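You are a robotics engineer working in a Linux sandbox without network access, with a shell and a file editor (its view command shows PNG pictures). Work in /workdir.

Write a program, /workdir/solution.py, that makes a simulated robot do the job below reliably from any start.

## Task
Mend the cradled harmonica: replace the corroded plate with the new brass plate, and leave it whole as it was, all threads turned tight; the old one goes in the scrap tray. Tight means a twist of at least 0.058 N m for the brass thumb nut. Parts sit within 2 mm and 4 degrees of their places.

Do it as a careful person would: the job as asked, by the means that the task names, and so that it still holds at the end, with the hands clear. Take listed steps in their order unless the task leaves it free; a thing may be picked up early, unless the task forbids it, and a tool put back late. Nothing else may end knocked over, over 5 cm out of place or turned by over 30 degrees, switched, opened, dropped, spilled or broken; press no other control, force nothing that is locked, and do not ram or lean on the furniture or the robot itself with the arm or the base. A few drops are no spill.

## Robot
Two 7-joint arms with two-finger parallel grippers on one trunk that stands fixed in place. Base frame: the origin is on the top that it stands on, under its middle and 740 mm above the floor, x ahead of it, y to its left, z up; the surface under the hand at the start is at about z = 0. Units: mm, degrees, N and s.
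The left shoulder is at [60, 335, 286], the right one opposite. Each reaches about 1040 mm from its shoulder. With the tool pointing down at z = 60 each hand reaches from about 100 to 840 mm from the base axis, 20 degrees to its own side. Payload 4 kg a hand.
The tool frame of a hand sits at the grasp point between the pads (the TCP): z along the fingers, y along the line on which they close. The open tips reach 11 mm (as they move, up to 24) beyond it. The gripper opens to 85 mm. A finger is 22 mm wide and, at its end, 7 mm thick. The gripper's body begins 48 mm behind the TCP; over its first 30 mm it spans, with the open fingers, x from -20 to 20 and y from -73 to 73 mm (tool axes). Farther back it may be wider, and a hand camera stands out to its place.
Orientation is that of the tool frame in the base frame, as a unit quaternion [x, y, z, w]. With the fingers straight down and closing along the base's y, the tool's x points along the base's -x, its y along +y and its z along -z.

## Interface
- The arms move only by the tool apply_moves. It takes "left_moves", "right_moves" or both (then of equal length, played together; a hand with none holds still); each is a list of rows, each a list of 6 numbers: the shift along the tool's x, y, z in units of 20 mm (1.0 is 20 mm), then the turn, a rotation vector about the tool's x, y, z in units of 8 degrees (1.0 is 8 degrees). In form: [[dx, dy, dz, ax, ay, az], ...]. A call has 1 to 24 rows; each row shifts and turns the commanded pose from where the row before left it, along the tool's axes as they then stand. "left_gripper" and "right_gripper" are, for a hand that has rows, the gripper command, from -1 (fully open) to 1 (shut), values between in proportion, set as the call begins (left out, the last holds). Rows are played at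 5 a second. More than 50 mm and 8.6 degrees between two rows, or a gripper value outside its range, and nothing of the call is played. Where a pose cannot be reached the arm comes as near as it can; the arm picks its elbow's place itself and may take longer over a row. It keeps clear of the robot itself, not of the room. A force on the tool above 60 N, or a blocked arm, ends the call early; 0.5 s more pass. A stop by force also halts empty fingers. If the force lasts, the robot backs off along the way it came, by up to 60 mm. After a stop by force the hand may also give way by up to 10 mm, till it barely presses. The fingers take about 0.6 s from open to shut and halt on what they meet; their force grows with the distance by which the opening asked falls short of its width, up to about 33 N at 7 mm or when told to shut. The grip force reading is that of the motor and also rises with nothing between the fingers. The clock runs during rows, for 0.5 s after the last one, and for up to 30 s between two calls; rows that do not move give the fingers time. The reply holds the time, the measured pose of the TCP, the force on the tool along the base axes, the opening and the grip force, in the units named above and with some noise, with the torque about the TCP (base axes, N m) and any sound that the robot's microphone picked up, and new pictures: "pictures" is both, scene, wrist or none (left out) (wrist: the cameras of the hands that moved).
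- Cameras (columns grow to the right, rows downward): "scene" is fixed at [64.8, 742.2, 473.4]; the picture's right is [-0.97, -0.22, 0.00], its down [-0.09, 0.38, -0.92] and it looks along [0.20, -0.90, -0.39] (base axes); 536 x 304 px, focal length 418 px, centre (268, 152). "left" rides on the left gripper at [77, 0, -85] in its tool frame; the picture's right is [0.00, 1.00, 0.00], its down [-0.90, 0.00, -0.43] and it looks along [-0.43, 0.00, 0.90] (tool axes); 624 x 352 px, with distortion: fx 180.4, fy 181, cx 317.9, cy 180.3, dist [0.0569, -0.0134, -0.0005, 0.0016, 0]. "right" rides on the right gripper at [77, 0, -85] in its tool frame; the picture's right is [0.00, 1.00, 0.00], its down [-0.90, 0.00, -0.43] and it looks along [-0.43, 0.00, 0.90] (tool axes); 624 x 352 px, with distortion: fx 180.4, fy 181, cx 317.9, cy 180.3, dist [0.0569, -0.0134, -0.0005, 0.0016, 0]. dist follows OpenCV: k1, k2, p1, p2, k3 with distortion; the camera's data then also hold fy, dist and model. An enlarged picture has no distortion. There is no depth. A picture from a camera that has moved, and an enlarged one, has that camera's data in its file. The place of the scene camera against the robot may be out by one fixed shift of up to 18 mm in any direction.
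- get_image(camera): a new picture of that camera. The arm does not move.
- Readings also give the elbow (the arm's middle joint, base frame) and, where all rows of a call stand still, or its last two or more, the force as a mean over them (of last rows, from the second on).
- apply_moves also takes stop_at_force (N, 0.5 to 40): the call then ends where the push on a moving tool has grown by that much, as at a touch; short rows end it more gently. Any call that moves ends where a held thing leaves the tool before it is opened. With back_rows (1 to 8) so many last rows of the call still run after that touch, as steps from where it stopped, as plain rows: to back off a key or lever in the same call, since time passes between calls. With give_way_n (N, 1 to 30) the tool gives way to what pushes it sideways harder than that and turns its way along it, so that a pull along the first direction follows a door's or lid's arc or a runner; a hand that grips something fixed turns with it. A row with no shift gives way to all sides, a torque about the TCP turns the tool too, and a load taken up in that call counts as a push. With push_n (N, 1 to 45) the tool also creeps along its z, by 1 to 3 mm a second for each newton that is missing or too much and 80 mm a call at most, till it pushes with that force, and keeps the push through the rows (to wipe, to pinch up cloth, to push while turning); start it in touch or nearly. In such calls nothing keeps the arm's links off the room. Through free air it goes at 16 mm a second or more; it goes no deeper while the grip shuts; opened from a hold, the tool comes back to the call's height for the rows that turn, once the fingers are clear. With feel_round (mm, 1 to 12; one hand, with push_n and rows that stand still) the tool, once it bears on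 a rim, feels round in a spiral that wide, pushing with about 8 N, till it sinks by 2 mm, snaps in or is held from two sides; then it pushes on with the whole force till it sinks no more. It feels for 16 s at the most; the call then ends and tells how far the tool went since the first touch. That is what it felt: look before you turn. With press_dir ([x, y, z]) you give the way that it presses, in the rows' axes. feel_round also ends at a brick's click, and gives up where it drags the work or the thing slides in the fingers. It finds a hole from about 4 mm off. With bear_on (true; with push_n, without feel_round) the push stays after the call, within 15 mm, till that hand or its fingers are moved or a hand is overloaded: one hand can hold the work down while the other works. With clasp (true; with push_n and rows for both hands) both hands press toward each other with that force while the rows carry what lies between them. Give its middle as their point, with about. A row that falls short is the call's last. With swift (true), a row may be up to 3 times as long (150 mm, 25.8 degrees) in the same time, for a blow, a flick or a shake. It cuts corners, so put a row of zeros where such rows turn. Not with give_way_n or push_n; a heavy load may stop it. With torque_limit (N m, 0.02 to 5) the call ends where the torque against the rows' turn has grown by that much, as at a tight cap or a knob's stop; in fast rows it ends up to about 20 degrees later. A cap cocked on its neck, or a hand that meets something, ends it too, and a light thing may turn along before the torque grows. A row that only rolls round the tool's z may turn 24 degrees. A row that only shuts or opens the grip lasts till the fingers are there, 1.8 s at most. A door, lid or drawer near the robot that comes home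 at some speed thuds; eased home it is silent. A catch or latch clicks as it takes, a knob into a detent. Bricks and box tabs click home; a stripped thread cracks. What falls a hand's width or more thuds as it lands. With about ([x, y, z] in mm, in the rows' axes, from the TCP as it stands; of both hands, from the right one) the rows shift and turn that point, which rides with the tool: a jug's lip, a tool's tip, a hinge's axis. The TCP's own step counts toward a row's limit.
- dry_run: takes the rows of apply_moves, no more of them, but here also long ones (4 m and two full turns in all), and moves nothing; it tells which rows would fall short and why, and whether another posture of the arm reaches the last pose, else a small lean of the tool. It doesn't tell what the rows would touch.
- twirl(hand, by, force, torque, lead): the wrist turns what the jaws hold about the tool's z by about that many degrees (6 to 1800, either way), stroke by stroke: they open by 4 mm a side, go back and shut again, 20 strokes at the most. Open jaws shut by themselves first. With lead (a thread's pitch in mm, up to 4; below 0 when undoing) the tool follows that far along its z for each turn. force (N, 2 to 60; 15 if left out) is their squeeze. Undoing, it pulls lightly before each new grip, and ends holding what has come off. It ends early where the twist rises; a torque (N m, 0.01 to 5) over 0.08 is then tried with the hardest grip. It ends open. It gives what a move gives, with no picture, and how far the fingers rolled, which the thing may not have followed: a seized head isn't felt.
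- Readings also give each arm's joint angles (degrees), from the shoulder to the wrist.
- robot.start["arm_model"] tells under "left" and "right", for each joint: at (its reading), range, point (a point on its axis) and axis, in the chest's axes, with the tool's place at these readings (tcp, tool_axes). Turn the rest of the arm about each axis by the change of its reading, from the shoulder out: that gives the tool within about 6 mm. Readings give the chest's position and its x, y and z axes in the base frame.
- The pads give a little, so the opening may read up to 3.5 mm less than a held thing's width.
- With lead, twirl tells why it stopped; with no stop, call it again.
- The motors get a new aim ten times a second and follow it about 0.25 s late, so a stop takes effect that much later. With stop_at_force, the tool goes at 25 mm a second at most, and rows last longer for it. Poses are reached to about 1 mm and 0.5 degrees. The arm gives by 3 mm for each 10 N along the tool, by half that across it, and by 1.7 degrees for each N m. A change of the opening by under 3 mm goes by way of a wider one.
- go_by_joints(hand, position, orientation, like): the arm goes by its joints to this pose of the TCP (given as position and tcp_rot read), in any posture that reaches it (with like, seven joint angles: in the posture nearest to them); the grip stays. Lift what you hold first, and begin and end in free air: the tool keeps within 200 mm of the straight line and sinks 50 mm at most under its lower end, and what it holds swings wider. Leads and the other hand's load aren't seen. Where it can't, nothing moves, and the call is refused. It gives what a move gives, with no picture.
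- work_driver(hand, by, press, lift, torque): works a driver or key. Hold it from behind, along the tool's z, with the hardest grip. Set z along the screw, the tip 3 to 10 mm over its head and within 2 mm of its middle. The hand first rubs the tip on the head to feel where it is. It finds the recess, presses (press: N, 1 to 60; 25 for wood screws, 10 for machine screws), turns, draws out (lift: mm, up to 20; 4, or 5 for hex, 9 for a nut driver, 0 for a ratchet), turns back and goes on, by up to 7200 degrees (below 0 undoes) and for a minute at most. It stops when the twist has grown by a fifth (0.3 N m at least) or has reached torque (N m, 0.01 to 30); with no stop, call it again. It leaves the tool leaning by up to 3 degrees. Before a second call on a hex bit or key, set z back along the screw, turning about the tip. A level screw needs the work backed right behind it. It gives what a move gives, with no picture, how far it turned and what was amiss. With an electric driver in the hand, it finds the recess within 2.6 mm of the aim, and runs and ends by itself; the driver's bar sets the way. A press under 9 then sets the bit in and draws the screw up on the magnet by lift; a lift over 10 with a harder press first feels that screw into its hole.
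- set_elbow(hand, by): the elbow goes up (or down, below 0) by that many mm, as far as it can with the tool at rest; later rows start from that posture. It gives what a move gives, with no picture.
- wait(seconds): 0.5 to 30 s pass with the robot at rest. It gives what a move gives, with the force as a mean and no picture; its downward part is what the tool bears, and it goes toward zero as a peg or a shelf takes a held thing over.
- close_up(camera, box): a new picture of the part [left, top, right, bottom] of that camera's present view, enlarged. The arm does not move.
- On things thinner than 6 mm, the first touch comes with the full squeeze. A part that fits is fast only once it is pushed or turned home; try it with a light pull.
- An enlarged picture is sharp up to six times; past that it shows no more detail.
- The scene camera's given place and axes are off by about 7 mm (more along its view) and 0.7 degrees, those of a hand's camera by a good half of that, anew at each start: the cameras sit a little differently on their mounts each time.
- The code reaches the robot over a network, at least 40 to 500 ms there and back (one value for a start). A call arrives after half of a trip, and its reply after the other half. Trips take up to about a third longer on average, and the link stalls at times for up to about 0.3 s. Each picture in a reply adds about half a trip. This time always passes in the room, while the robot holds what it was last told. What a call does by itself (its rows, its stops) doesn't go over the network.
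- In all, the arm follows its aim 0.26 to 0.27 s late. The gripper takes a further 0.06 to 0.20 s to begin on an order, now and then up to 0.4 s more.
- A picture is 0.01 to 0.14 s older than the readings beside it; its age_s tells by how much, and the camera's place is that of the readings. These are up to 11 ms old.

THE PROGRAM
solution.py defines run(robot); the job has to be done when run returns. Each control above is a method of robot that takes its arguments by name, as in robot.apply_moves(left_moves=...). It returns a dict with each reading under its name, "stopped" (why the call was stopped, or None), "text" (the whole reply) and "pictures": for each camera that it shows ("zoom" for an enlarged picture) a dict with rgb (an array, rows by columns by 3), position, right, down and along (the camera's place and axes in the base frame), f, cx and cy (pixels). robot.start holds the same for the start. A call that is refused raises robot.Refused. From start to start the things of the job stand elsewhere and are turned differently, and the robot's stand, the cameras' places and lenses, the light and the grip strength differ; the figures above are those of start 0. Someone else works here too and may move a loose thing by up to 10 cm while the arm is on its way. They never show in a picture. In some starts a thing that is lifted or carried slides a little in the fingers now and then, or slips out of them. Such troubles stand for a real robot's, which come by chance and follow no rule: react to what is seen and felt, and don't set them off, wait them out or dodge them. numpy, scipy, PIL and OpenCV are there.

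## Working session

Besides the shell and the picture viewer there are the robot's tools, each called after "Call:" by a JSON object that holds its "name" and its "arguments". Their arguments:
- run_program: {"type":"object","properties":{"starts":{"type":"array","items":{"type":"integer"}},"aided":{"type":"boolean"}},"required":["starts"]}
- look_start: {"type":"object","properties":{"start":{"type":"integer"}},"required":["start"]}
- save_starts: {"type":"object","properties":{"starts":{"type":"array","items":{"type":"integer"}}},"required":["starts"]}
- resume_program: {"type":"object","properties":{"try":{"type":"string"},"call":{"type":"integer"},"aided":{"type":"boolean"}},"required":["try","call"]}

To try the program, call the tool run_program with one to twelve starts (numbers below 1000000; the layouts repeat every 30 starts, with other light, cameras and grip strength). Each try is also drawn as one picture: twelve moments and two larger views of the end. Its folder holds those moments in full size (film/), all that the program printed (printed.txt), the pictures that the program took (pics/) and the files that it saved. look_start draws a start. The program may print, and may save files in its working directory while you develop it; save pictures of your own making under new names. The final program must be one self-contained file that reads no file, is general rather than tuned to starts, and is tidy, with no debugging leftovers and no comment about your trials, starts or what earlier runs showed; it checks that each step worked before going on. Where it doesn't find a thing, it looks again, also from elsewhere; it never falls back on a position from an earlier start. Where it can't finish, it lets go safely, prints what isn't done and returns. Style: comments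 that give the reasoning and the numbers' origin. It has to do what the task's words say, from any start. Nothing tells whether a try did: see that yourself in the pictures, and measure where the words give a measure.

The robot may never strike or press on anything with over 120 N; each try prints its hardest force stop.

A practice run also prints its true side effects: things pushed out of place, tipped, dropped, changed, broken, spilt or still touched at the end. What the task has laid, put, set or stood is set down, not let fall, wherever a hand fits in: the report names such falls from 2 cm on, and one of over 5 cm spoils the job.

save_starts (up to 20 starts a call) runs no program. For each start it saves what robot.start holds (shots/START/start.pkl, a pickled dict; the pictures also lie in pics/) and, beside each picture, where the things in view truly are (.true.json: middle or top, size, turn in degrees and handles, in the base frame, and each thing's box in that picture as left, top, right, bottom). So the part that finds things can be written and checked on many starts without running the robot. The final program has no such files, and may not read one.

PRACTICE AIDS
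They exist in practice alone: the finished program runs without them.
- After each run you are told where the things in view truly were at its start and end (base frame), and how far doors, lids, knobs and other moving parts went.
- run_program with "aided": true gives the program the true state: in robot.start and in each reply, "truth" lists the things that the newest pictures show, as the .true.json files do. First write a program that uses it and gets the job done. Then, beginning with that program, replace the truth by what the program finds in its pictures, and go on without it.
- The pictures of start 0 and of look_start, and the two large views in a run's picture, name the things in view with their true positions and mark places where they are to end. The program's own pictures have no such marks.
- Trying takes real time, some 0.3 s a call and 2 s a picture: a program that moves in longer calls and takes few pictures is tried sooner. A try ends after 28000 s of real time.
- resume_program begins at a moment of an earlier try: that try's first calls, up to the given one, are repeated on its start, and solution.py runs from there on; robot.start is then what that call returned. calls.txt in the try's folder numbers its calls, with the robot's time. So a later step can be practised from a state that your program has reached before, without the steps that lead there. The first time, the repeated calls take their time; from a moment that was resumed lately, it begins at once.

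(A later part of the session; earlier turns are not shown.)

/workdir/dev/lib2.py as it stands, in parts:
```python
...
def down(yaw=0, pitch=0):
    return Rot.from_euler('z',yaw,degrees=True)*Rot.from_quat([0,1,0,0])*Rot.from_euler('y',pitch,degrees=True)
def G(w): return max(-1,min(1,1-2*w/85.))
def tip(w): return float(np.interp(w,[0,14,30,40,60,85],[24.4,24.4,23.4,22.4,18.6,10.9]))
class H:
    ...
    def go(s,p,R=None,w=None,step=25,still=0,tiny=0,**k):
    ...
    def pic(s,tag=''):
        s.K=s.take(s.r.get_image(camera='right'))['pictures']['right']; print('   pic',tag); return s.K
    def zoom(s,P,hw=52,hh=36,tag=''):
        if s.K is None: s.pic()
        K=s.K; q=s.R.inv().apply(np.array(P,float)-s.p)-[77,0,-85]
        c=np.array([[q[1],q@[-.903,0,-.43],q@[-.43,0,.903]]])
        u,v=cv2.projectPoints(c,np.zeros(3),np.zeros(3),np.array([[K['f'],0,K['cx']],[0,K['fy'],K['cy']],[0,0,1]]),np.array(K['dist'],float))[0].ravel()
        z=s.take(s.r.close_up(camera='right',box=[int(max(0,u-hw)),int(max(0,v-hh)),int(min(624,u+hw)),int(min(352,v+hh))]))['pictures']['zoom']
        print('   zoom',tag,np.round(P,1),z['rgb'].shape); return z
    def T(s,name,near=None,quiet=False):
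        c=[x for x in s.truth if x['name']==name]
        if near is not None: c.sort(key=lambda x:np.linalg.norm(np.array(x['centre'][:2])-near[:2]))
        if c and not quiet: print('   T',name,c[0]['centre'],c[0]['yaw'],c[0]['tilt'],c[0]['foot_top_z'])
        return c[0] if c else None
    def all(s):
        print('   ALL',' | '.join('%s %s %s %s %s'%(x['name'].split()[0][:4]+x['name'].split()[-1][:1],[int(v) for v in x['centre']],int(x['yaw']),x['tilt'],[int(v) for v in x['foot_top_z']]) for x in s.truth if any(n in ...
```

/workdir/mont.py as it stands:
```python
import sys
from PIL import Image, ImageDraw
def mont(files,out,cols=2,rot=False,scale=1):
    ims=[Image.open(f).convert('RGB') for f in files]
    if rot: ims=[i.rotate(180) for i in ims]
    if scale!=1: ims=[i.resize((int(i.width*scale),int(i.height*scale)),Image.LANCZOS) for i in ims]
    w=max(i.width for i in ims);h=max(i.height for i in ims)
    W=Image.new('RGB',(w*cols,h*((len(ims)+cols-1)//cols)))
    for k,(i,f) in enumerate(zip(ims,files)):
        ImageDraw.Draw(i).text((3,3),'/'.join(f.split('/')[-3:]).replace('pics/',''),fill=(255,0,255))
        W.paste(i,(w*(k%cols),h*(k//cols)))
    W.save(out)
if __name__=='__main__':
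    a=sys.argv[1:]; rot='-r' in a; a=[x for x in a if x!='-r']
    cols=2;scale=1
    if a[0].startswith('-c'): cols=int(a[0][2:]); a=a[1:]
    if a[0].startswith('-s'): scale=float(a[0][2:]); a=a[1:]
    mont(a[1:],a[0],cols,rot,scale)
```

```bash
cd /workdir && ls runs/015_start0/pics/*.png | head -40 | tr '\n' ' '; F=$(ls runs/015_start0/pics/*zoom.png | head -16); python3 mont.py -c4 -s0.62 pics/m.png $F
```

```text
runs/015_start0/pics/126_right.png runs/015_start0/pics/127_zoom.png runs/015_start0/pics/128_zoom.png runs/015_start0/pics/146_right.png runs/015_start0/pics/154_right.png runs/015_start0/pics/155_zoom.png runs/015_start0/pics/156_zoom.png runs/015_start0/pics/159_right.png runs/015_start0/pics/160_zoom.png runs/015_start0/pics/161_zoom.png runs/015_start0/pics/169_right.png runs/015_start0/pics/177_right.png runs/015_start0/pics/178_zoom.png runs/015_start0/pics/179_zoom.png runs/015_start0/pics/182_right.png runs/015_start0/pics/183_zoom.png runs/015_start0/pics/184_zoom.png runs/015_start0/pics/203_right.png runs/015_start0/pics/210_right.png runs/015_start0/pics/211_zoom.png runs/015_start0/pics/212_zoom.png runs/015_start0/pics/215_right.png runs/015_start0/pics/216_zoom.png runs/015_start0/pics/217_zoom.png runs/015_start0/pics/236_right.png runs/015_start0/pics/243_right.png runs/015_start0/pics/244_zoom.png runs/015_start0/pics/245_zoom.png runs/015_start0/pics/248_right.png runs/015_start0/pics/249_zoom.png runs/015_start0/pics/250_zoom.png runs/015_start0/pics/253_right.png runs/015_start0/pics/271_right.png runs/015_start0/pics/273_right.png runs/015_start0/pics/274_zoom.png runs/015_start0/pics/275_zoom.png runs/015_start0/pics/293_right.png runs/015_start0/pics/294_zoom.png runs/015_start0/pics/295_zoom.png runs/015_start0/pics/297_right.png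 
```

View /workdir/pics/m.png

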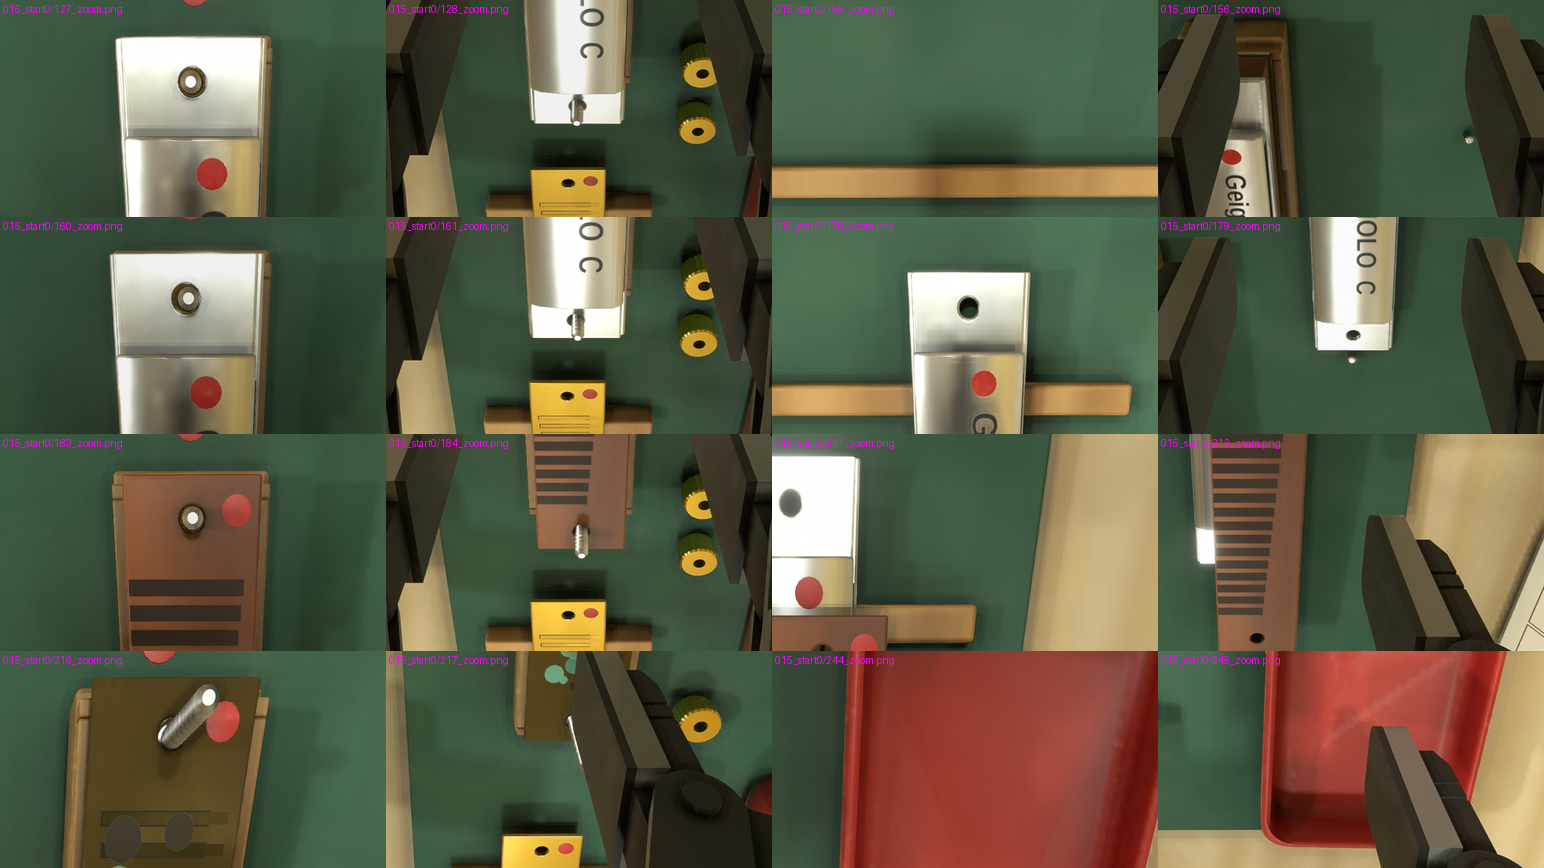

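```bash
cd /workdir && cat > dev/e13.py <<'E'
def run(robot):
    h=H(robot); s=robot.start
    lp=np.array(s['left_position'])
    up=[[0,0,-(max(340,lp[2])-lp[2])/60,0,0,0]]*3; d=np.array([290,570])-lp[:2]
    robot.apply_moves(left_moves=up+[[-d[0]/14/20,d[1]/14/20,0,0,0,0]]*14)
    h.go([*h.p[:2],max(h.p[2],310)]); h.go([277,0,310],step=35); h.go([277,0,245],down(0),still=1)
    h.pic('survey'); T={'nuts':[x['centre'] for x in h.truth if 'nut' in x['name']],'all':h.truth}
    for box in ([60,0,330,190],[290,0,560,190]): robot.close_up(camera='right',box=box)
    h.pic(); 
    nuts=sorted(T['nuts'],key=lambda c:c[1]); c=np.mean(nuts,0); N=np.array([*nuts[0 if c[1]>70 else 1][:2],52.2]); T['N']=N.tolist(); T['views']=[]
    for yaw,q in [(0,(73,0,110)),(0,(73,0,40)),(0,(-10,0,45)),(-90,(80,55,40)),(-90,(80,-55,40)),(-90,(73,0,35)),(-90,(-60,0,35)),(-170,(30,0,40)),(-90,(73,0,110))]:
        R=down(yaw); h.cp=h.p.copy(); h.go(N-R.apply(q),R,still=1); h.zoom(N); T['views'].append([h.p.tolist(),h.R.as_quat().tolist()])
    h.go([c[0],c[1],130],down(-90),still=1); h.pic('harm')
    for dy in (0,-146):
        h.go([c[0],c[1]+dy,90],down(-90),still=1); h.zoom([c[0],c[1]+dy+73,52])
    b=[x for x in T['all'] if x['name']=='brass plate'][0]['centre']
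    h.go([b[0],b[1],140],w=50,still=1); h.pic('brass'); h.cp=h.p.copy(); h.go([b[0],b[1],90],still=1); h.pic(); h.zoom([b[0],b[1]+73,19]); h.zoom([b[0],b[1]-73,19])
    t=[x for x in T['all'] if x['name']=='scrap tray'][0]; b=t['centre']
    h.cp=h.p.copy(); h.go([*h.p[:2],150]); h.go([b[0],b[1],150],down(t['yaw'] if t['yaw']<0 else t['yaw']-180),still=1); h.pic('tray'); h.all()
    json.dump(T,open('log.json','w'))
E
sed -i 's/^def G(w)/def G(w)/' dev/lib2.py; cat dev/lib2.py dev/e13.py > solution.py; cat >> solution.py <<'E'
_run=run
def run(robot):
    import io,contextlib
    with open('out.txt','w') as f, contextlib.redirect_stdout(f): _run(robot)
E
```

```text
(no output)
```

Call:
{"name": "run_program", "arguments": {"starts": [1,2,5,8,14,16,17,27,29,33,41,52], "aided": true}}

```text
start 1: the program ran to its end; ended at 54 s after 41 calls; force stops 0; side effects: none; picture: runs/019_start1/film.png
truly, at the start (base frame, mm): brass plate middle [212.0, -120.0, 18.0], turned -90.0 degrees; wooden comb middle [217.0, 95.0, 33.0], turned -90.0 degrees; silver plate middle [217.0, 95.0, 39.0], turned -90.0 degrees; top cover middle [217.0, 95.0, 43.0], turned -90.0 degrees; brass thumb nut middle [217.0, 168.0, 47.0], turned -90.0 degrees; brass thumb nut middle [217.0, 22.0, 47.0], turned -90.0 degrees; corroded plate middle [217.0, 95.0, 28.0], turned -90.0 degrees; harp scrap top [308.0, -48.0, 13.0], turned 98.0 degrees; harmonica leaflet middle [482.0, 27.0, 133.0], turned -89.0 degrees; scrap tray middle [308.0, -48.0, 19.0], turned 98.0 degrees; repair board middle [262.0, 95.0, 13.0], turned -90.0 degrees; trackball ball middle [244.0, -289.0, 31.0], turned 88.0 degrees; blue plug middle [459.0, -278.0, 6.0], turned -90.0 degrees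; red plug middle [459.0, 468.0, 6.0], turned -90.0 degrees; blue patch lead middle [362.0, -301.0, 3.0]; small white dish middle [244.0, -289.0, 10.0], turned -92.0 degrees
truly, at the end (base frame, mm): brass plate middle [212.0, -120.0, 18.0], turned -90.0 degrees; wooden comb middle [217.0, 95.0, 33.0], turned -90.0 degrees; silver plate middle [217.0, 95.0, 39.0], turned -90.0 degrees; top cover middle [217.0, 95.0, 43.0], turned -90.0 degrees; brass thumb nut middle [217.0, 168.0, 47.0], turned -90.0 degrees; brass thumb nut middle [217.0, 22.0, 47.0], turned -90.0 degrees; corroded plate middle [217.0, 95.0, 28.0], turned -90.0 degrees; harp scrap top [308.0, -48.0, 13.0], turned 98.0 degrees; scrap tray middle [308.0, -48.0, 19.0], turned 98.0 degrees; harmonica leaflet middle [482.0, 27.0, 133.0], turned -89.0 degrees; lower cover middle [217.0, 95.0, 34.0], turned -90.0 degrees; repair board middle [262.0, 95.0, 13.0], turned -90.0 degrees; trackball ball middle [244.0, -289.0, 31.0], turned 88.0 degrees; small white dish middle [244.0, -289.0, 10.0], turned -92.0 degrees; blue patch lead middle [362.0, -301.0, 3.0]; blue plug middle [459.0, -278.0, 6.0], turned -90.0 degrees

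start 2: the program ran to its end; ended at 46 s after 41 calls; force stops 0; side effects: none; picture: runs/019_start2/film.png
truly, at the start (base frame, mm): brass plate middle [262.0, -170.0, 18.0], turned -90.0 degrees; wooden comb middle [267.0, 45.0, 33.0], turned -90.0 degrees; silver plate middle [267.0, 45.0, 39.0], turned -90.0 degrees; top cover middle [267.0, 45.0, 43.0], turned -90.0 degrees; brass thumb nut middle [267.0, 118.0, 47.0], turned -90.0 degrees; brass thumb nut middle [267.0, -28.0, 47.0], turned -90.0 degrees; corroded plate middle [267.0, 45.0, 28.0], turned -90.0 degrees; harp scrap top [166.0, -181.0, 4.0], turned -96.0 degrees; harmonica leaflet middle [556.0, 17.0, 133.0], turned -97.0 degrees; repair board middle [312.0, 45.0, 13.0], turned -90.0 degrees; blue patch lead middle [412.0, -351.0, 3.0]; blue plug middle [509.0, -328.0, 6.0], turned -90.0 degrees; trackball ball middle [276.0, -366.0, 31.0], turned 95.0 degrees; blue plug middle [509.0, -373.0, 6.0], turned -90.0 degrees; red plug middle [509.0, 419.0, 6.0], turned -90.0 degrees; small white dish middle [276.0, -366.0, 10.0], turned -85.0 degrees
truly, at the end (base frame, mm): brass plate middle [262.0, -170.0, 18.0], turned -90.0 degrees; wooden comb middle [267.0, 45.0, 33.0], turned -90.0 degrees; silver plate middle [267.0, 45.0, 39.0], turned -90.0 degrees; top cover middle [267.0, 45.0, 43.0], turned -90.0 degrees; brass thumb nut middle [267.0, 118.0, 47.0], turned -90.0 degrees; brass thumb nut middle [267.0, -28.0, 47.0], turned -90.0 degrees; corroded plate middle [267.0, 45.0, 28.0], turned -90.0 degrees; harp scrap top [166.0, -181.0, 4.0], turned -96.0 degrees; scrap tray middle [166.0, -181.0, 10.0], turned -96.0 degrees; trackball ball middle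 [276.0, -366.0, 31.0], turned 95.0 degrees; small white dish middle [276.0, -366.0, 10.0], turned -85.0 degrees; repair board middle [312.0, 45.0, 13.0], turned -90.0 degrees; red t-shirt middle [397.0, 633.0, 48.0]; blue patch lead middle [412.0, -351.0, 3.0]; white tub middle [375.0, 625.0, 43.0], turned -90.0 degrees; red patch lead middle [412.0, 442.0, 3.0]

start 5: the program ran to its end; ended at 53 s after 41 calls; force stops 0; side effects: none; picture: runs/019_start5/film.png
truly, at the start (base frame, mm): brass plate middle [262.0, -220.0, 18.0], turned -90.0 degrees; wooden comb middle [267.0, -5.0, 33.0], turned -90.0 degrees; silver plate middle [267.0, -5.0, 39.0], turned -90.0 degrees; top cover middle [267.0, -5.0, 43.0], turned -90.0 degrees; brass thumb nut middle [267.0, 68.0, 47.0], turned -90.0 degrees; brass thumb nut middle [267.0, -78.0, 47.0], turned -90.0 degrees; corroded plate middle [267.0, -5.0, 28.0], turned -90.0 degrees; harp scrap top [367.0, -215.0, 13.0], turned -90.0 degrees; harmonica leaflet middle [548.0, -74.0, 133.0], turned -88.0 degrees; scrap tray middle [367.0, -215.0, 19.0], turned -90.0 degrees; blue plug middle [509.0, -378.0, 6.0], turned -90.0 degrees; blue patch lead middle [412.0, -401.0, 3.0]; repair board middle [312.0, -5.0, 13.0], turned -90.0 degrees; blue plug middle [509.0, -423.0, 6.0], turned -90.0 degrees; lower cover middle [267.0, -5.0, 34.0], turned -90.0 degrees; trackball ball middle [283.0, -398.0, 31.0], turned 93.0 degrees
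truly, at the end (base frame, mm): brass plate middle [262.0, -220.0, 18.0], turned -90.0 degrees; wooden comb middle [267.0, -5.0, 33.0], turned -90.0 degrees; silver plate middle [267.0, -5.0, 39.0], turned -90.0 degrees; top cover middle [267.0, -5.0, 43.0], turned -90.0 degrees; brass thumb nut middle [267.0, 68.0, 47.0], turned -90.0 degrees; brass thumb nut middle [267.0, -78.0, 47.0], turned -90.0 degrees; corroded plate middle [267.0, -5.0, 28.0], turned -90.0 degrees; harp scrap top [367.0, -215.0, 13.0], turned -90.0 degrees; scrap tray middle [367.0, -215.0, 19.0], turned -90.0 degrees; trackball ball middle [283.0, -398.0, 31.0], turned 93.0 degrees; harmonica leaflet middle [548.0, -74.0, 133.0], turned -88.0 degrees; blue patch lead middle [412.0, -401.0, 3.0]; small white dish middle [283.0, -398.0, 10.0], turned -87.0 degrees; blue plug middle [509.0, -378.0, 6.0], turned -90.0 degrees; repair board middle [312.0, -5.0, 13.0], turned -90.0 degrees; lower cover middle [267.0, -5.0, 34.0], turned -90.0 degrees

start 8: the program ran to its end; ended at 58 s after 41 calls; force stops 0; side effects: none; picture: runs/019_start8/film.png
truly, at the start (base frame, mm): brass plate middle [262.0, -70.0, 18.0], turned -90.0 degrees; wooden comb middle [267.0, 145.0, 33.0], turned -90.0 degrees; silver plate middle [267.0, 145.0, 39.0], turned -90.0 degrees; top cover middle [267.0, 145.0, 43.0], turned -90.0 degrees; brass thumb nut middle [267.0, 218.0, 47.0], turned -90.0 degrees; brass thumb nut middle [267.0, 72.0, 47.0], turned -90.0 degrees; corroded plate middle [267.0, 145.0, 28.0], turned -90.0 degrees; harp scrap top [367.0, -65.0, 13.0], turned -90.0 degrees; scrap tray middle [367.0, -65.0, 19.0], turned -90.0 degrees; harmonica leaflet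 middle [550.0, 86.0, 133.0], turned -91.0 degrees; red plug middle [509.0, 519.0, 6.0], turned -90.0 degrees; red plug middle [509.0, 564.0, 6.0], turned -90.0 degrees; red patch lead middle [412.0, 542.0, 3.0]; repair board middle [312.0, 145.0, 13.0], turned -90.0 degrees; trackball ball middle [262.0, -248.0, 31.0], turned 62.0 degrees; blue patch lead middle [412.0, -251.0, 3.0]
truly, at the end (base frame, mm): brass plate middle [262.0, -70.0, 18.0], turned -90.0 degrees; wooden comb middle [267.0, 145.0, 33.0], turned -90.0 degrees; silver plate middle [267.0, 145.0, 39.0], turned -90.0 degrees; top cover middle [267.0, 145.0, 43.0], turned -90.0 degrees; brass thumb nut middle [267.0, 218.0, 47.0], turned -90.0 degrees; brass thumb nut middle [267.0, 72.0, 47.0], turned -90.0 degrees; corroded plate middle [267.0, 145.0, 28.0], turned -90.0 degrees; harp scrap top [367.0, -65.0, 13.0], turned -90.0 degrees; scrap tray middle [367.0, -65.0, 19.0], turned -90.0 degrees; harmonica leaflet middle [550.0, 86.0, 133.0], turned -91.0 degrees; blue patch lead middle [412.0, -251.0, 3.0]; trackball ball middle [262.0, -248.0, 31.0], turned 62.0 degrees; small white dish middle [262.0, -248.0, 10.0], turned -118.0 degrees; blue plug middle [509.0, -228.0, 6.0], turned -90.0 degrees; repair board middle [312.0, 145.0, 13.0], turned -90.0 degrees; blue plug middle [509.0, -273.0, 6.0], turned -90.0 degrees

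start 14: the program ran to its end; ended at 40 s after 41 calls; force stops 0; side effects: none; picture: runs/019_start14/film.png
truly, at the start (base frame, mm): brass plate middle [212.0, -20.0, 18.0], turned -90.0 degrees; wooden comb middle [217.0, 195.0, 33.0], turned -90.0 degrees; silver plate middle [217.0, 195.0, 39.0], turned -90.0 degrees; top cover middle [217.0, 195.0, 43.0], turned -90.0 degrees; brass thumb nut middle [217.0, 268.0, 47.0], turned -90.0 degrees; brass thumb nut middle [217.0, 122.0, 47.0], turned -90.0 degrees; corroded plate middle [217.0, 195.0, 28.0], turned -90.0 degrees; harp scrap top [135.0, -2.0, 10.0], turned 81.0 degrees; harmonica leaflet middle [500.0, 192.0, 133.0], turned -92.0 degrees; red plug middle [459.0, 568.0, 6.0], turned -90.0 degrees; red patch lead middle [362.0, 592.0, 3.0]; red plug middle [459.0, 614.0, 6.0], turned -90.0 degrees; blue plug middle [459.0, -178.0, 6.0], turned -90.0 degrees; blue patch lead middle [362.0, -201.0, 3.0]; lower cover middle [217.0, 195.0, 34.0], turned -90.0 degrees; trackball ball middle [238.0, -213.0, 31.0], turned 76.0 degrees
truly, at the end (base frame, mm): brass plate middle [212.0, -20.0, 18.0], turned -90.0 degrees; wooden comb middle [217.0, 195.0, 33.0], turned -90.0 degrees; silver plate middle [217.0, 195.0, 39.0], turned -90.0 degrees; top cover middle [217.0, 195.0, 43.0], turned -90.0 degrees; brass thumb nut middle [217.0, 268.0, 47.0], turned -90.0 degrees; brass thumb nut middle [217.0, 122.0, 47.0], turned -90.0 degrees; corroded plate middle [217.0, 195.0, 28.0], turned -90.0 degrees; harp scrap top [135.0, -2.0, 10.0], turned 81.0 degrees; scrap tray middle [134.0, -2.0, 16.0], turned 81.0 degrees; lower cover middle [217.0, 195.0, 34.0], turned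 -90.0 degrees; trackball ball middle [238.0, -213.0, 31.0], turned 76.0 degrees; repair board middle [262.0, 195.0, 13.0], turned -90.0 degrees; small white dish middle [238.0, -213.0, 10.0], turned -104.0 degrees; blue patch lead middle [362.0, -201.0, 3.0]; red patch lead middle [362.0, 592.0, 3.0]; red t-shirt middle [347.0, 783.0, 48.0]

start 16: the program ran to its end; ended at 52 s after 41 calls; force stops 0; side effects: none; picture: runs/019_start16/film.png
truly, at the start (base frame, mm): brass plate middle [212.0, -70.0, 18.0], turned -90.0 degrees; wooden comb middle [217.0, 145.0, 33.0], turned -90.0 degrees; silver plate middle [217.0, 145.0, 39.0], turned -90.0 degrees; top cover middle [217.0, 145.0, 43.0], turned -90.0 degrees; brass thumb nut middle [217.0, 218.0, 47.0], turned -90.0 degrees; brass thumb nut middle [217.0, 72.0, 47.0], turned -90.0 degrees; corroded plate middle [217.0, 145.0, 28.0], turned -90.0 degrees; harp scrap top [142.0, 62.0, 10.0], turned 89.0 degrees; harmonica leaflet middle [512.0, 83.0, 133.0], turned -86.0 degrees; red plug middle [459.0, 519.0, 6.0], turned -90.0 degrees; red plug middle [459.0, 564.0, 6.0], turned -90.0 degrees; repair board middle [262.0, 145.0, 13.0], turned -90.0 degrees; red patch lead middle [362.0, 542.0, 3.0]; scrap tray middle [141.0, 62.0, 16.0], turned 89.0 degrees; red t-shirt middle [347.0, 733.0, 48.0]; blue plug middle [459.0, -228.0, 6.0], turned -90.0 degrees
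truly, at the end (base frame, mm): brass plate middle [212.0, -70.0, 18.0], turned -90.0 degrees; wooden comb middle [217.0, 145.0, 33.0], turned -90.0 degrees; silver plate middle [217.0, 145.0, 39.0], turned -90.0 degrees; top cover middle [217.0, 145.0, 43.0], turned -90.0 degrees; brass thumb nut middle [217.0, 72.0, 47.0], turned -90.0 degrees; corroded plate middle [217.0, 145.0, 28.0], turned -90.0 degrees; harp scrap top [142.0, 62.0, 10.0], turned 89.0 degrees; scrap tray middle [141.0, 62.0, 16.0], turned 89.0 degrees; lower cover middle [217.0, 145.0, 34.0], turned -90.0 degrees; repair board middle [262.0, 145.0, 13.0], turned -90.0 degrees; red t-shirt middle [347.0, 733.0, 48.0]; red patch lead middle [362.0, 542.0, 3.0]; white tub middle [325.0, 725.0, 43.0], turned -90.0 degrees; trackball ball middle [205.0, -269.0, 31.0], turned 84.0 degrees; small white dish middle [205.0, -269.0, 10.0], turned -96.0 degrees; harmonica leaflet middle [512.0, 83.0, 133.0], turned -86.0 degrees

start 17: the program ran to its end; ended at 44 s after 41 calls; force stops 0; side effects: none; picture: runs/019_start17/film.png
truly, at the start (base frame, mm): brass plate middle [262.0, -20.0, 18.0], turned -90.0 degrees; wooden comb middle [267.0, 195.0, 33.0], turned -90.0 degrees; silver plate middle [267.0, 195.0, 39.0], turned -90.0 degrees; top cover middle [267.0, 195.0, 43.0], turned -90.0 degrees; brass thumb nut middle [267.0, 268.0, 47.0], turned -90.0 degrees; brass thumb nut middle [267.0, 122.0, 47.0], turned -90.0 degrees; corroded plate middle [267.0, 195.0, 28.0], turned -90.0 degrees; harp scrap top [350.0, -63.0, 13.0], turned 80.0 degrees; scrap tray middle [350.0, -63.0, 19.0], turned 80.0 degrees; red plug middle [509.0, 569.0, 6.0], turned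 -90.0 degrees; harmonica leaflet middle [558.0, 179.0, 133.0], turned -87.0 degrees; red plug middle [509.0, 614.0, 6.0], turned -90.0 degrees; red patch lead middle [412.0, 592.0, 3.0]; lower cover middle [267.0, 195.0, 34.0], turned -90.0 degrees; repair board middle [312.0, 195.0, 13.0], turned -90.0 degrees; blue patch lead middle [412.0, -201.0, 3.0]
truly, at the end (base frame, mm): brass plate middle [262.0, -20.0, 18.0], turned -90.0 degrees; wooden comb middle [267.0, 195.0, 33.0], turned -90.0 degrees; silver plate middle [267.0, 195.0, 39.0], turned -90.0 degrees; top cover middle [267.0, 195.0, 43.0], turned -90.0 degrees; brass thumb nut middle [267.0, 268.0, 47.0], turned -90.0 degrees; brass thumb nut middle [267.0, 122.0, 47.0], turned -90.0 degrees; corroded plate middle [267.0, 195.0, 28.0], turned -90.0 degrees; harp scrap top [350.0, -63.0, 13.0], turned 80.0 degrees; scrap tray middle [350.0, -63.0, 19.0], turned 80.0 degrees; blue patch lead middle [412.0, -201.0, 3.0]; trackball ball middle [251.0, -221.0, 31.0], turned 92.0 degrees; small white dish middle [251.0, -221.0, 10.0], turned -88.0 degrees; blue plug middle [509.0, -178.0, 6.0], turned -90.0 degrees; blue plug middle [509.0, -223.0, 6.0], turned -90.0 degrees; lower cover middle [267.0, 195.0, 34.0], turned -90.0 degrees; repair board middle [312.0, 195.0, 13.0], turned -90.0 degrees

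start 27: the program ran to its end; ended at 45 s after 41 calls; force stops 0; side effects: none; picture: runs/019_start27/film.png
truly, at the start (base frame, mm): brass plate middle [212.0, -120.0, 18.0], turned -90.0 degrees; wooden comb middle [217.0, 95.0, 33.0], turned -90.0 degrees; silver plate middle [217.0, 95.0, 39.0], turned -90.0 degrees; top cover middle [217.0, 95.0, 43.0], turned -90.0 degrees; brass thumb nut middle [217.0, 168.0, 47.0], turned -90.0 degrees; brass thumb nut middle [217.0, 22.0, 47.0], turned -90.0 degrees; corroded plate middle [217.0, 95.0, 28.0], turned -90.0 degrees; harp scrap top [315.0, -99.0, 13.0], turned -105.0 degrees; harmonica leaflet middle [495.0, 75.0, 133.0], turned -89.0 degrees; scrap tray middle [315.0, -99.0, 19.0], turned -105.0 degrees; red plug middle [459.0, 468.0, 6.0], turned -90.0 degrees; blue plug middle [459.0, -278.0, 6.0], turned -90.0 degrees; red plug middle [459.0, 514.0, 6.0], turned -90.0 degrees; red patch lead middle [362.0, 492.0, 3.0]; blue plug middle [459.0, -324.0, 6.0], turned -90.0 degrees; blue patch lead middle [362.0, -301.0, 3.0]
truly, at the end (base frame, mm): brass plate middle [212.0, -120.0, 18.0], turned -90.0 degrees; wooden comb middle [217.0, 95.0, 33.0], turned -90.0 degrees; silver plate middle [217.0, 95.0, 39.0], turned -90.0 degrees; top cover middle [217.0, 95.0, 43.0], turned -90.0 degrees; brass thumb nut middle [217.0, 168.0, 47.0], turned -90.0 degrees; brass thumb nut middle [217.0, 22.0, 47.0], turned -90.0 degrees; corroded plate middle [217.0, 95.0, 28.0], turned -90.0 degrees; harp scrap top [315.0, -99.0, 13.0], turned -105.0 degrees; scrap tray middle [315.0, -99.0, 19.0], turned -105.0 degrees; repair board middle [262.0, 95.0, 13.0], turned -90.0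 degrees; lower cover middle [217.0, 95.0, 34.0], turned -90.0 degrees; harmonica leaflet middle [495.0, 75.0, 133.0], turned -89.0 degrees; blue patch lead middle [362.0, -301.0, 3.0]; trackball ball middle [220.0, -313.0, 31.0], turned 90.0 degrees; blue plug middle [459.0, -278.0, 6.0], turned -90.0 degrees; small white dish middle [220.0, -313.0, 10.0], turned -90.0 degrees

start 29: the program ran to its end; ended at 45 s after 41 calls; force stops 0; side effects: none; picture: runs/019_start29/film.png
truly, at the start (base frame, mm): brass plate middle [262.0, -120.0, 18.0], turned -90.0 degrees; wooden comb middle [267.0, 95.0, 33.0], turned -90.0 degrees; silver plate middle [267.0, 95.0, 39.0], turned -90.0 degrees; top cover middle [267.0, 95.0, 43.0], turned -90.0 degrees; brass thumb nut middle [267.0, 168.0, 47.0], turned -90.0 degrees; brass thumb nut middle [267.0, 22.0, 47.0], turned -90.0 degrees; corroded plate middle [267.0, 95.0, 28.0], turned -90.0 degrees; harp scrap top [360.0, -134.0, 13.0], turned 93.0 degrees; scrap tray middle [360.0, -134.0, 19.0], turned 93.0 degrees; harmonica leaflet middle [566.0, 4.0, 133.0], turned -98.0 degrees; repair board middle [312.0, 95.0, 13.0], turned -90.0 degrees; trackball ball middle [269.0, -310.0, 31.0], turned 113.0 degrees; blue patch lead middle [412.0, -301.0, 3.0]; blue plug middle [509.0, -278.0, 6.0], turned -90.0 degrees; red plug middle [509.0, 469.0, 6.0], turned -90.0 degrees; red patch lead middle [412.0, 492.0, 3.0]
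truly, at the end (base frame, mm): brass plate middle [262.0, -120.0, 18.0], turned -90.0 degrees; wooden comb middle [267.0, 95.0, 33.0], turned -90.0 degrees; silver plate middle [267.0, 95.0, 39.0], turned -90.0 degrees; top cover middle [267.0, 95.0, 43.0], turned -90.0 degrees; brass thumb nut middle [267.0, 168.0, 47.0], turned -90.0 degrees; brass thumb nut middle [267.0, 22.0, 47.0], turned -90.0 degrees; corroded plate middle [267.0, 95.0, 28.0], turned -90.0 degrees; harp scrap top [360.0, -134.0, 13.0], turned 93.0 degrees; scrap tray middle [360.0, -134.0, 19.0], turned 93.0 degrees; blue patch lead middle [412.0, -301.0, 3.0]; trackball ball middle [269.0, -310.0, 31.0], turned 113.0 degrees; small white dish middle [269.0, -310.0, 10.0], turned -67.0 degrees; harmonica leaflet middle [566.0, 4.0, 133.0], turned -98.0 degrees; blue plug middle [509.0, -278.0, 6.0], turned -90.0 degrees; repair board middle [312.0, 95.0, 13.0], turned -90.0 degrees; blue plug middle [509.0, -323.0, 6.0], turned -90.0 degrees

start 33: the program ran to its end; ended at 47 s after 41 calls; force stops 0; side effects: none; picture: runs/019_start33/film.png
truly, at the start (base frame, mm): brass plate middle [212.0, -120.0, 18.0], turned -90.0 degrees; wooden comb middle [217.0, 95.0, 33.0], turned -90.0 degrees; silver plate middle [217.0, 95.0, 39.0], turned -90.0 degrees; top cover middle [217.0, 95.0, 43.0], turned -90.0 degrees; corroded plate middle [217.0, 95.0, 28.0], turned -90.0 degrees; harp scrap top [317.0, -115.0, 13.0], turned -90.0 degrees; harmonica leaflet middle [514.0, 189.0, 133.0], turned -86.0 degrees; red plug middle [459.0, 468.0, 6.0], turned -90.0 degrees; scrap tray middle [317.0, -115.0, 19.0], turned -90.0 degrees; red plug middle [459.0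, 514.0, 6.0], turned -90.0 degrees; red patch lead middle [362.0, 492.0, 3.0]; blue plug middle [459.0, -278.0, 6.0], turned -90.0 degrees; blue plug middle [459.0, -324.0, 6.0], turned -90.0 degrees; blue patch lead middle [362.0, -301.0, 3.0]; repair board middle [262.0, 95.0, 13.0], turned -90.0 degrees; lower cover middle [217.0, 95.0, 34.0], turned -90.0 degrees
truly, at the end (base frame, mm): brass plate middle [212.0, -120.0, 18.0], turned -90.0 degrees; wooden comb middle [217.0, 95.0, 33.0], turned -90.0 degrees; silver plate middle [217.0, 95.0, 39.0], turned -90.0 degrees; top cover middle [217.0, 95.0, 43.0], turned -90.0 degrees; brass thumb nut middle [217.0, 22.0, 47.0], turned -90.0 degrees; corroded plate middle [217.0, 95.0, 28.0], turned -90.0 degrees; harp scrap top [317.0, -115.0, 13.0], turned -90.0 degrees; scrap tray middle [317.0, -115.0, 19.0], turned -90.0 degrees; trackball ball middle [209.0, -282.0, 31.0], turned 83.0 degrees; blue patch lead middle [362.0, -301.0, 3.0]; small white dish middle [209.0, -282.0, 10.0], turned -97.0 degrees; blue plug middle [459.0, -278.0, 6.0], turned -90.0 degrees; repair board middle [262.0, 95.0, 13.0], turned -90.0 degrees; lower cover middle [217.0, 95.0, 34.0], turned -90.0 degrees; blue plug middle [459.0, -324.0, 6.0], turned -90.0 degrees; red t-shirt middle [347.0, 683.0, 48.0]

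start 41: the program ran to its end; ended at 39 s after 41 calls; force stops 0; side effects: none; picture: runs/019_start41/film.png
truly, at the start (base frame, mm): brass plate middle [212.0, -120.0, 18.0], turned -90.0 degrees; wooden comb middle [217.0, 95.0, 33.0], turned -90.0 degrees; silver plate middle [217.0, 95.0, 39.0], turned -90.0 degrees; top cover middle [217.0, 95.0, 43.0], turned -90.0 degrees; brass thumb nut middle [217.0, 168.0, 47.0], turned -90.0 degrees; brass thumb nut middle [217.0, 22.0, 47.0], turned -90.0 degrees; corroded plate middle [217.0, 95.0, 28.0], turned -90.0 degrees; harp scrap top [317.0, -115.0, 13.0], turned -90.0 degrees; harmonica leaflet middle [478.0, 81.0, 133.0], turned -91.0 degrees; scrap tray middle [317.0, -115.0, 19.0], turned -90.0 degrees; red plug middle [459.0, 469.0, 6.0], turned -90.0 degrees; red plug middle [459.0, 514.0, 6.0], turned -90.0 degrees; red patch lead middle [362.0, 492.0, 3.0]; lower cover middle [217.0, 95.0, 34.0], turned -90.0 degrees; repair board middle [262.0, 95.0, 13.0], turned -90.0 degrees; blue plug middle [459.0, -278.0, 6.0], turned -90.0 degrees
truly, at the end (base frame, mm): brass plate middle [212.0, -120.0, 18.0], turned -90.0 degrees; wooden comb middle [217.0, 95.0, 33.0], turned -90.0 degrees; silver plate middle [217.0, 95.0, 39.0], turned -90.0 degrees; top cover middle [217.0, 95.0, 43.0], turned -90.0 degrees; brass thumb nut middle [217.0, 168.0, 47.0], turned -90.0 degrees; brass thumb nut middle [217.0, 22.0, 47.0], turned -90.0 degrees; corroded plate middle [217.0, 95.0, 28.0], turned -90.0 degrees; harp scrap top [317.0, -115.0, 13.0], turned -90.0 degrees; scrap tray middle [317.0, -115.0, 19.0], turned -90.0 degrees; trackball ball middle [242.0, -304.0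, 31.0], turned 69.0 degrees; blue patch lead middle [362.0, -301.0, 3.0]; small white dish middle [242.0, -304.0, 10.0], turned -111.0 degrees; harmonica leaflet middle [478.0, 81.0, 133.0], turned -91.0 degrees; blue plug middle [459.0, -278.0, 6.0], turned -90.0 degrees; repair board middle [262.0, 95.0, 13.0], turned -90.0 degrees; lower cover middle [217.0, 95.0, 34.0], turned -90.0 degrees

start 52: the program ran to its end; ended at 42 s after 41 calls; force stops 0; side effects: none; picture: runs/019_start52/film.png
truly, at the start (base frame, mm): brass plate middle [212.0, -120.0, 18.0], turned -90.0 degrees; wooden comb middle [217.0, 95.0, 33.0], turned -90.0 degrees; silver plate middle [217.0, 95.0, 39.0], turned -90.0 degrees; top cover middle [217.0, 95.0, 43.0], turned -90.0 degrees; brass thumb nut middle [217.0, 168.0, 47.0], turned -90.0 degrees; brass thumb nut middle [217.0, 22.0, 47.0], turned -90.0 degrees; corroded plate middle [217.0, 95.0, 28.0], turned -90.0 degrees; harp scrap top [317.0, -115.0, 13.0], turned -90.0 degrees; harmonica leaflet middle [480.0, 86.0, 133.0], turned -89.0 degrees; scrap tray middle [317.0, -115.0, 19.0], turned -90.0 degrees; blue plug middle [459.0, -278.0, 6.0], turned -90.0 degrees; blue patch lead middle [362.0, -301.0, 3.0]; blue plug middle [459.0, -323.0, 6.0], turned -90.0 degrees; trackball ball middle [232.0, -299.0, 31.0], turned 97.0 degrees; repair board middle [262.0, 95.0, 13.0], turned -90.0 degrees; red plug middle [459.0, 469.0, 6.0], turned -90.0 degrees
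truly, at the end (base frame, mm): brass plate middle [212.0, -120.0, 18.0], turned -90.0 degrees; wooden comb middle [217.0, 95.0, 33.0], turned -90.0 degrees; silver plate middle [217.0, 95.0, 39.0], turned -90.0 degrees; top cover middle [217.0, 95.0, 43.0], turned -90.0 degrees; brass thumb nut middle [217.0, 168.0, 47.0], turned -90.0 degrees; brass thumb nut middle [217.0, 22.0, 47.0], turned -90.0 degrees; corroded plate middle [217.0, 95.0, 28.0], turned -90.0 degrees; harp scrap top [317.0, -115.0, 13.0], turned -90.0 degrees; scrap tray middle [317.0, -115.0, 19.0], turned -90.0 degrees; trackball ball middle [232.0, -299.0, 31.0], turned 97.0 degrees; blue patch lead middle [362.0, -301.0, 3.0]; small white dish middle [232.0, -299.0, 10.0], turned -83.0 degrees; blue plug middle [459.0, -278.0, 6.0], turned -90.0 degrees; harmonica leaflet middle [480.0, 86.0, 133.0], turned -89.0 degrees; repair board middle [262.0, 95.0, 13.0], turned -90.0 degrees; lower cover middle [217.0, 95.0, 34.0], turned -90.0 degrees
```

```bash
cd /workdir && ls runs/019_start1/pics/*.png | xargs -n1 basename | tr '\n' ' '; F=$(for n in 1 2 5 8 14 16 17 27 29 33 41 52; do ls runs/019_start$n/pics/*right.png | sed -n 2p; done); python3 mont.py -r -c3 -s0.82 pics/m.png $F; grep -h "reach" runs/019_*/out.txt | cut -c1-60,150-330 | head -20
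```

```text
000_left.png 000_right.png 000_scene.png 006_right.png 007_zoom.png 008_zoom.png 009_right.png 012_zoom.png 014_zoom.png 017_zoom.png 019_zoom.png 022_zoom.png 024_zoom.png 026_zoom.png 029_zoom.png 032_zoom.png 034_right.png 036_zoom.png 039_zoom.png 041_right.png 044_right.png 045_zoom.png 046_zoom.png 049_right.png 
```

View /workdir/pics/m.png

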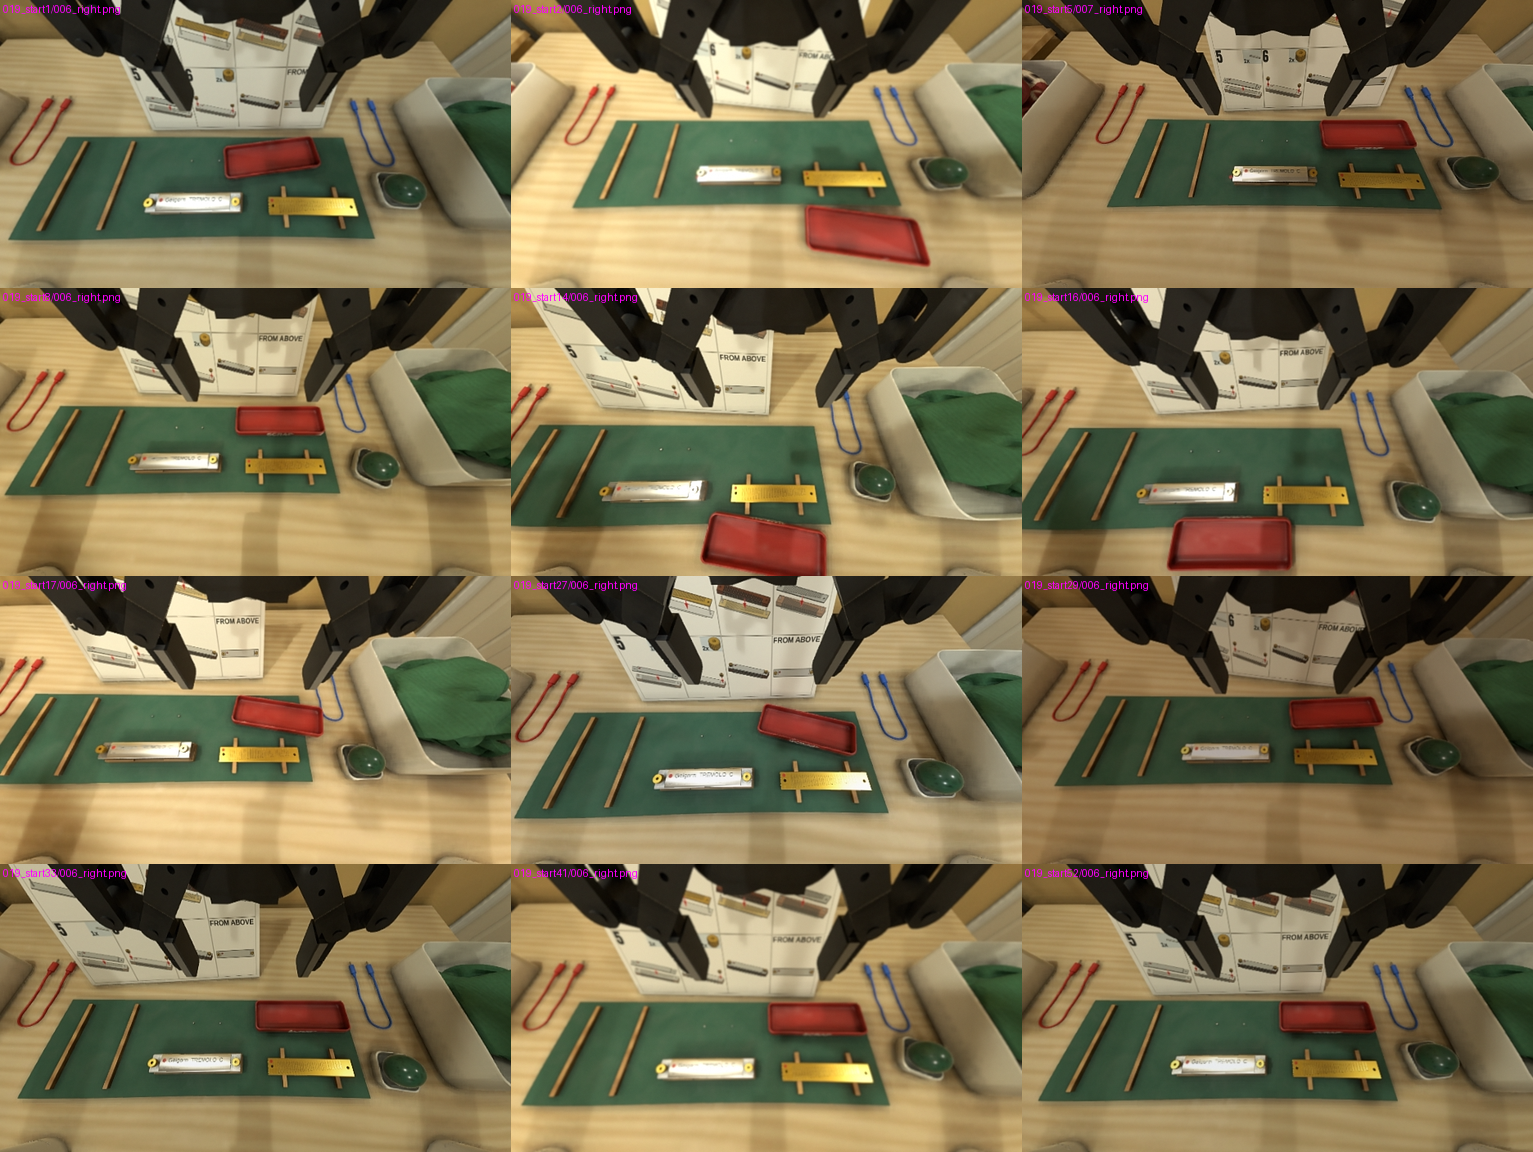

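```bash
cd /workdir && cat > crop.py <<'E'
import sys,cv2,numpy as np,glob
rows=[]
for d in sys.argv[3:]:
    fs=sorted(glob.glob(d+'/pics/*zoom.png'))[int(sys.argv[1]):int(sys.argv[2])]
    r=[]
    for f in fs:
        im=cv2.imread(f); h,w=im.shape[:2]; c=im[max(0,h//2-110):h//2+110,w//2-110:w//2+110]
        r.append(cv2.resize(c,(120,120),interpolation=cv2.INTER_AREA))
    rows.append(np.hstack(r))
cv2.imwrite('pics/m.png',np.vstack(rows))
E
python3 crop.py 2 15 runs/019_start{1,2,5,8,14,17,27,29,41}
```

```text
(no output)
```

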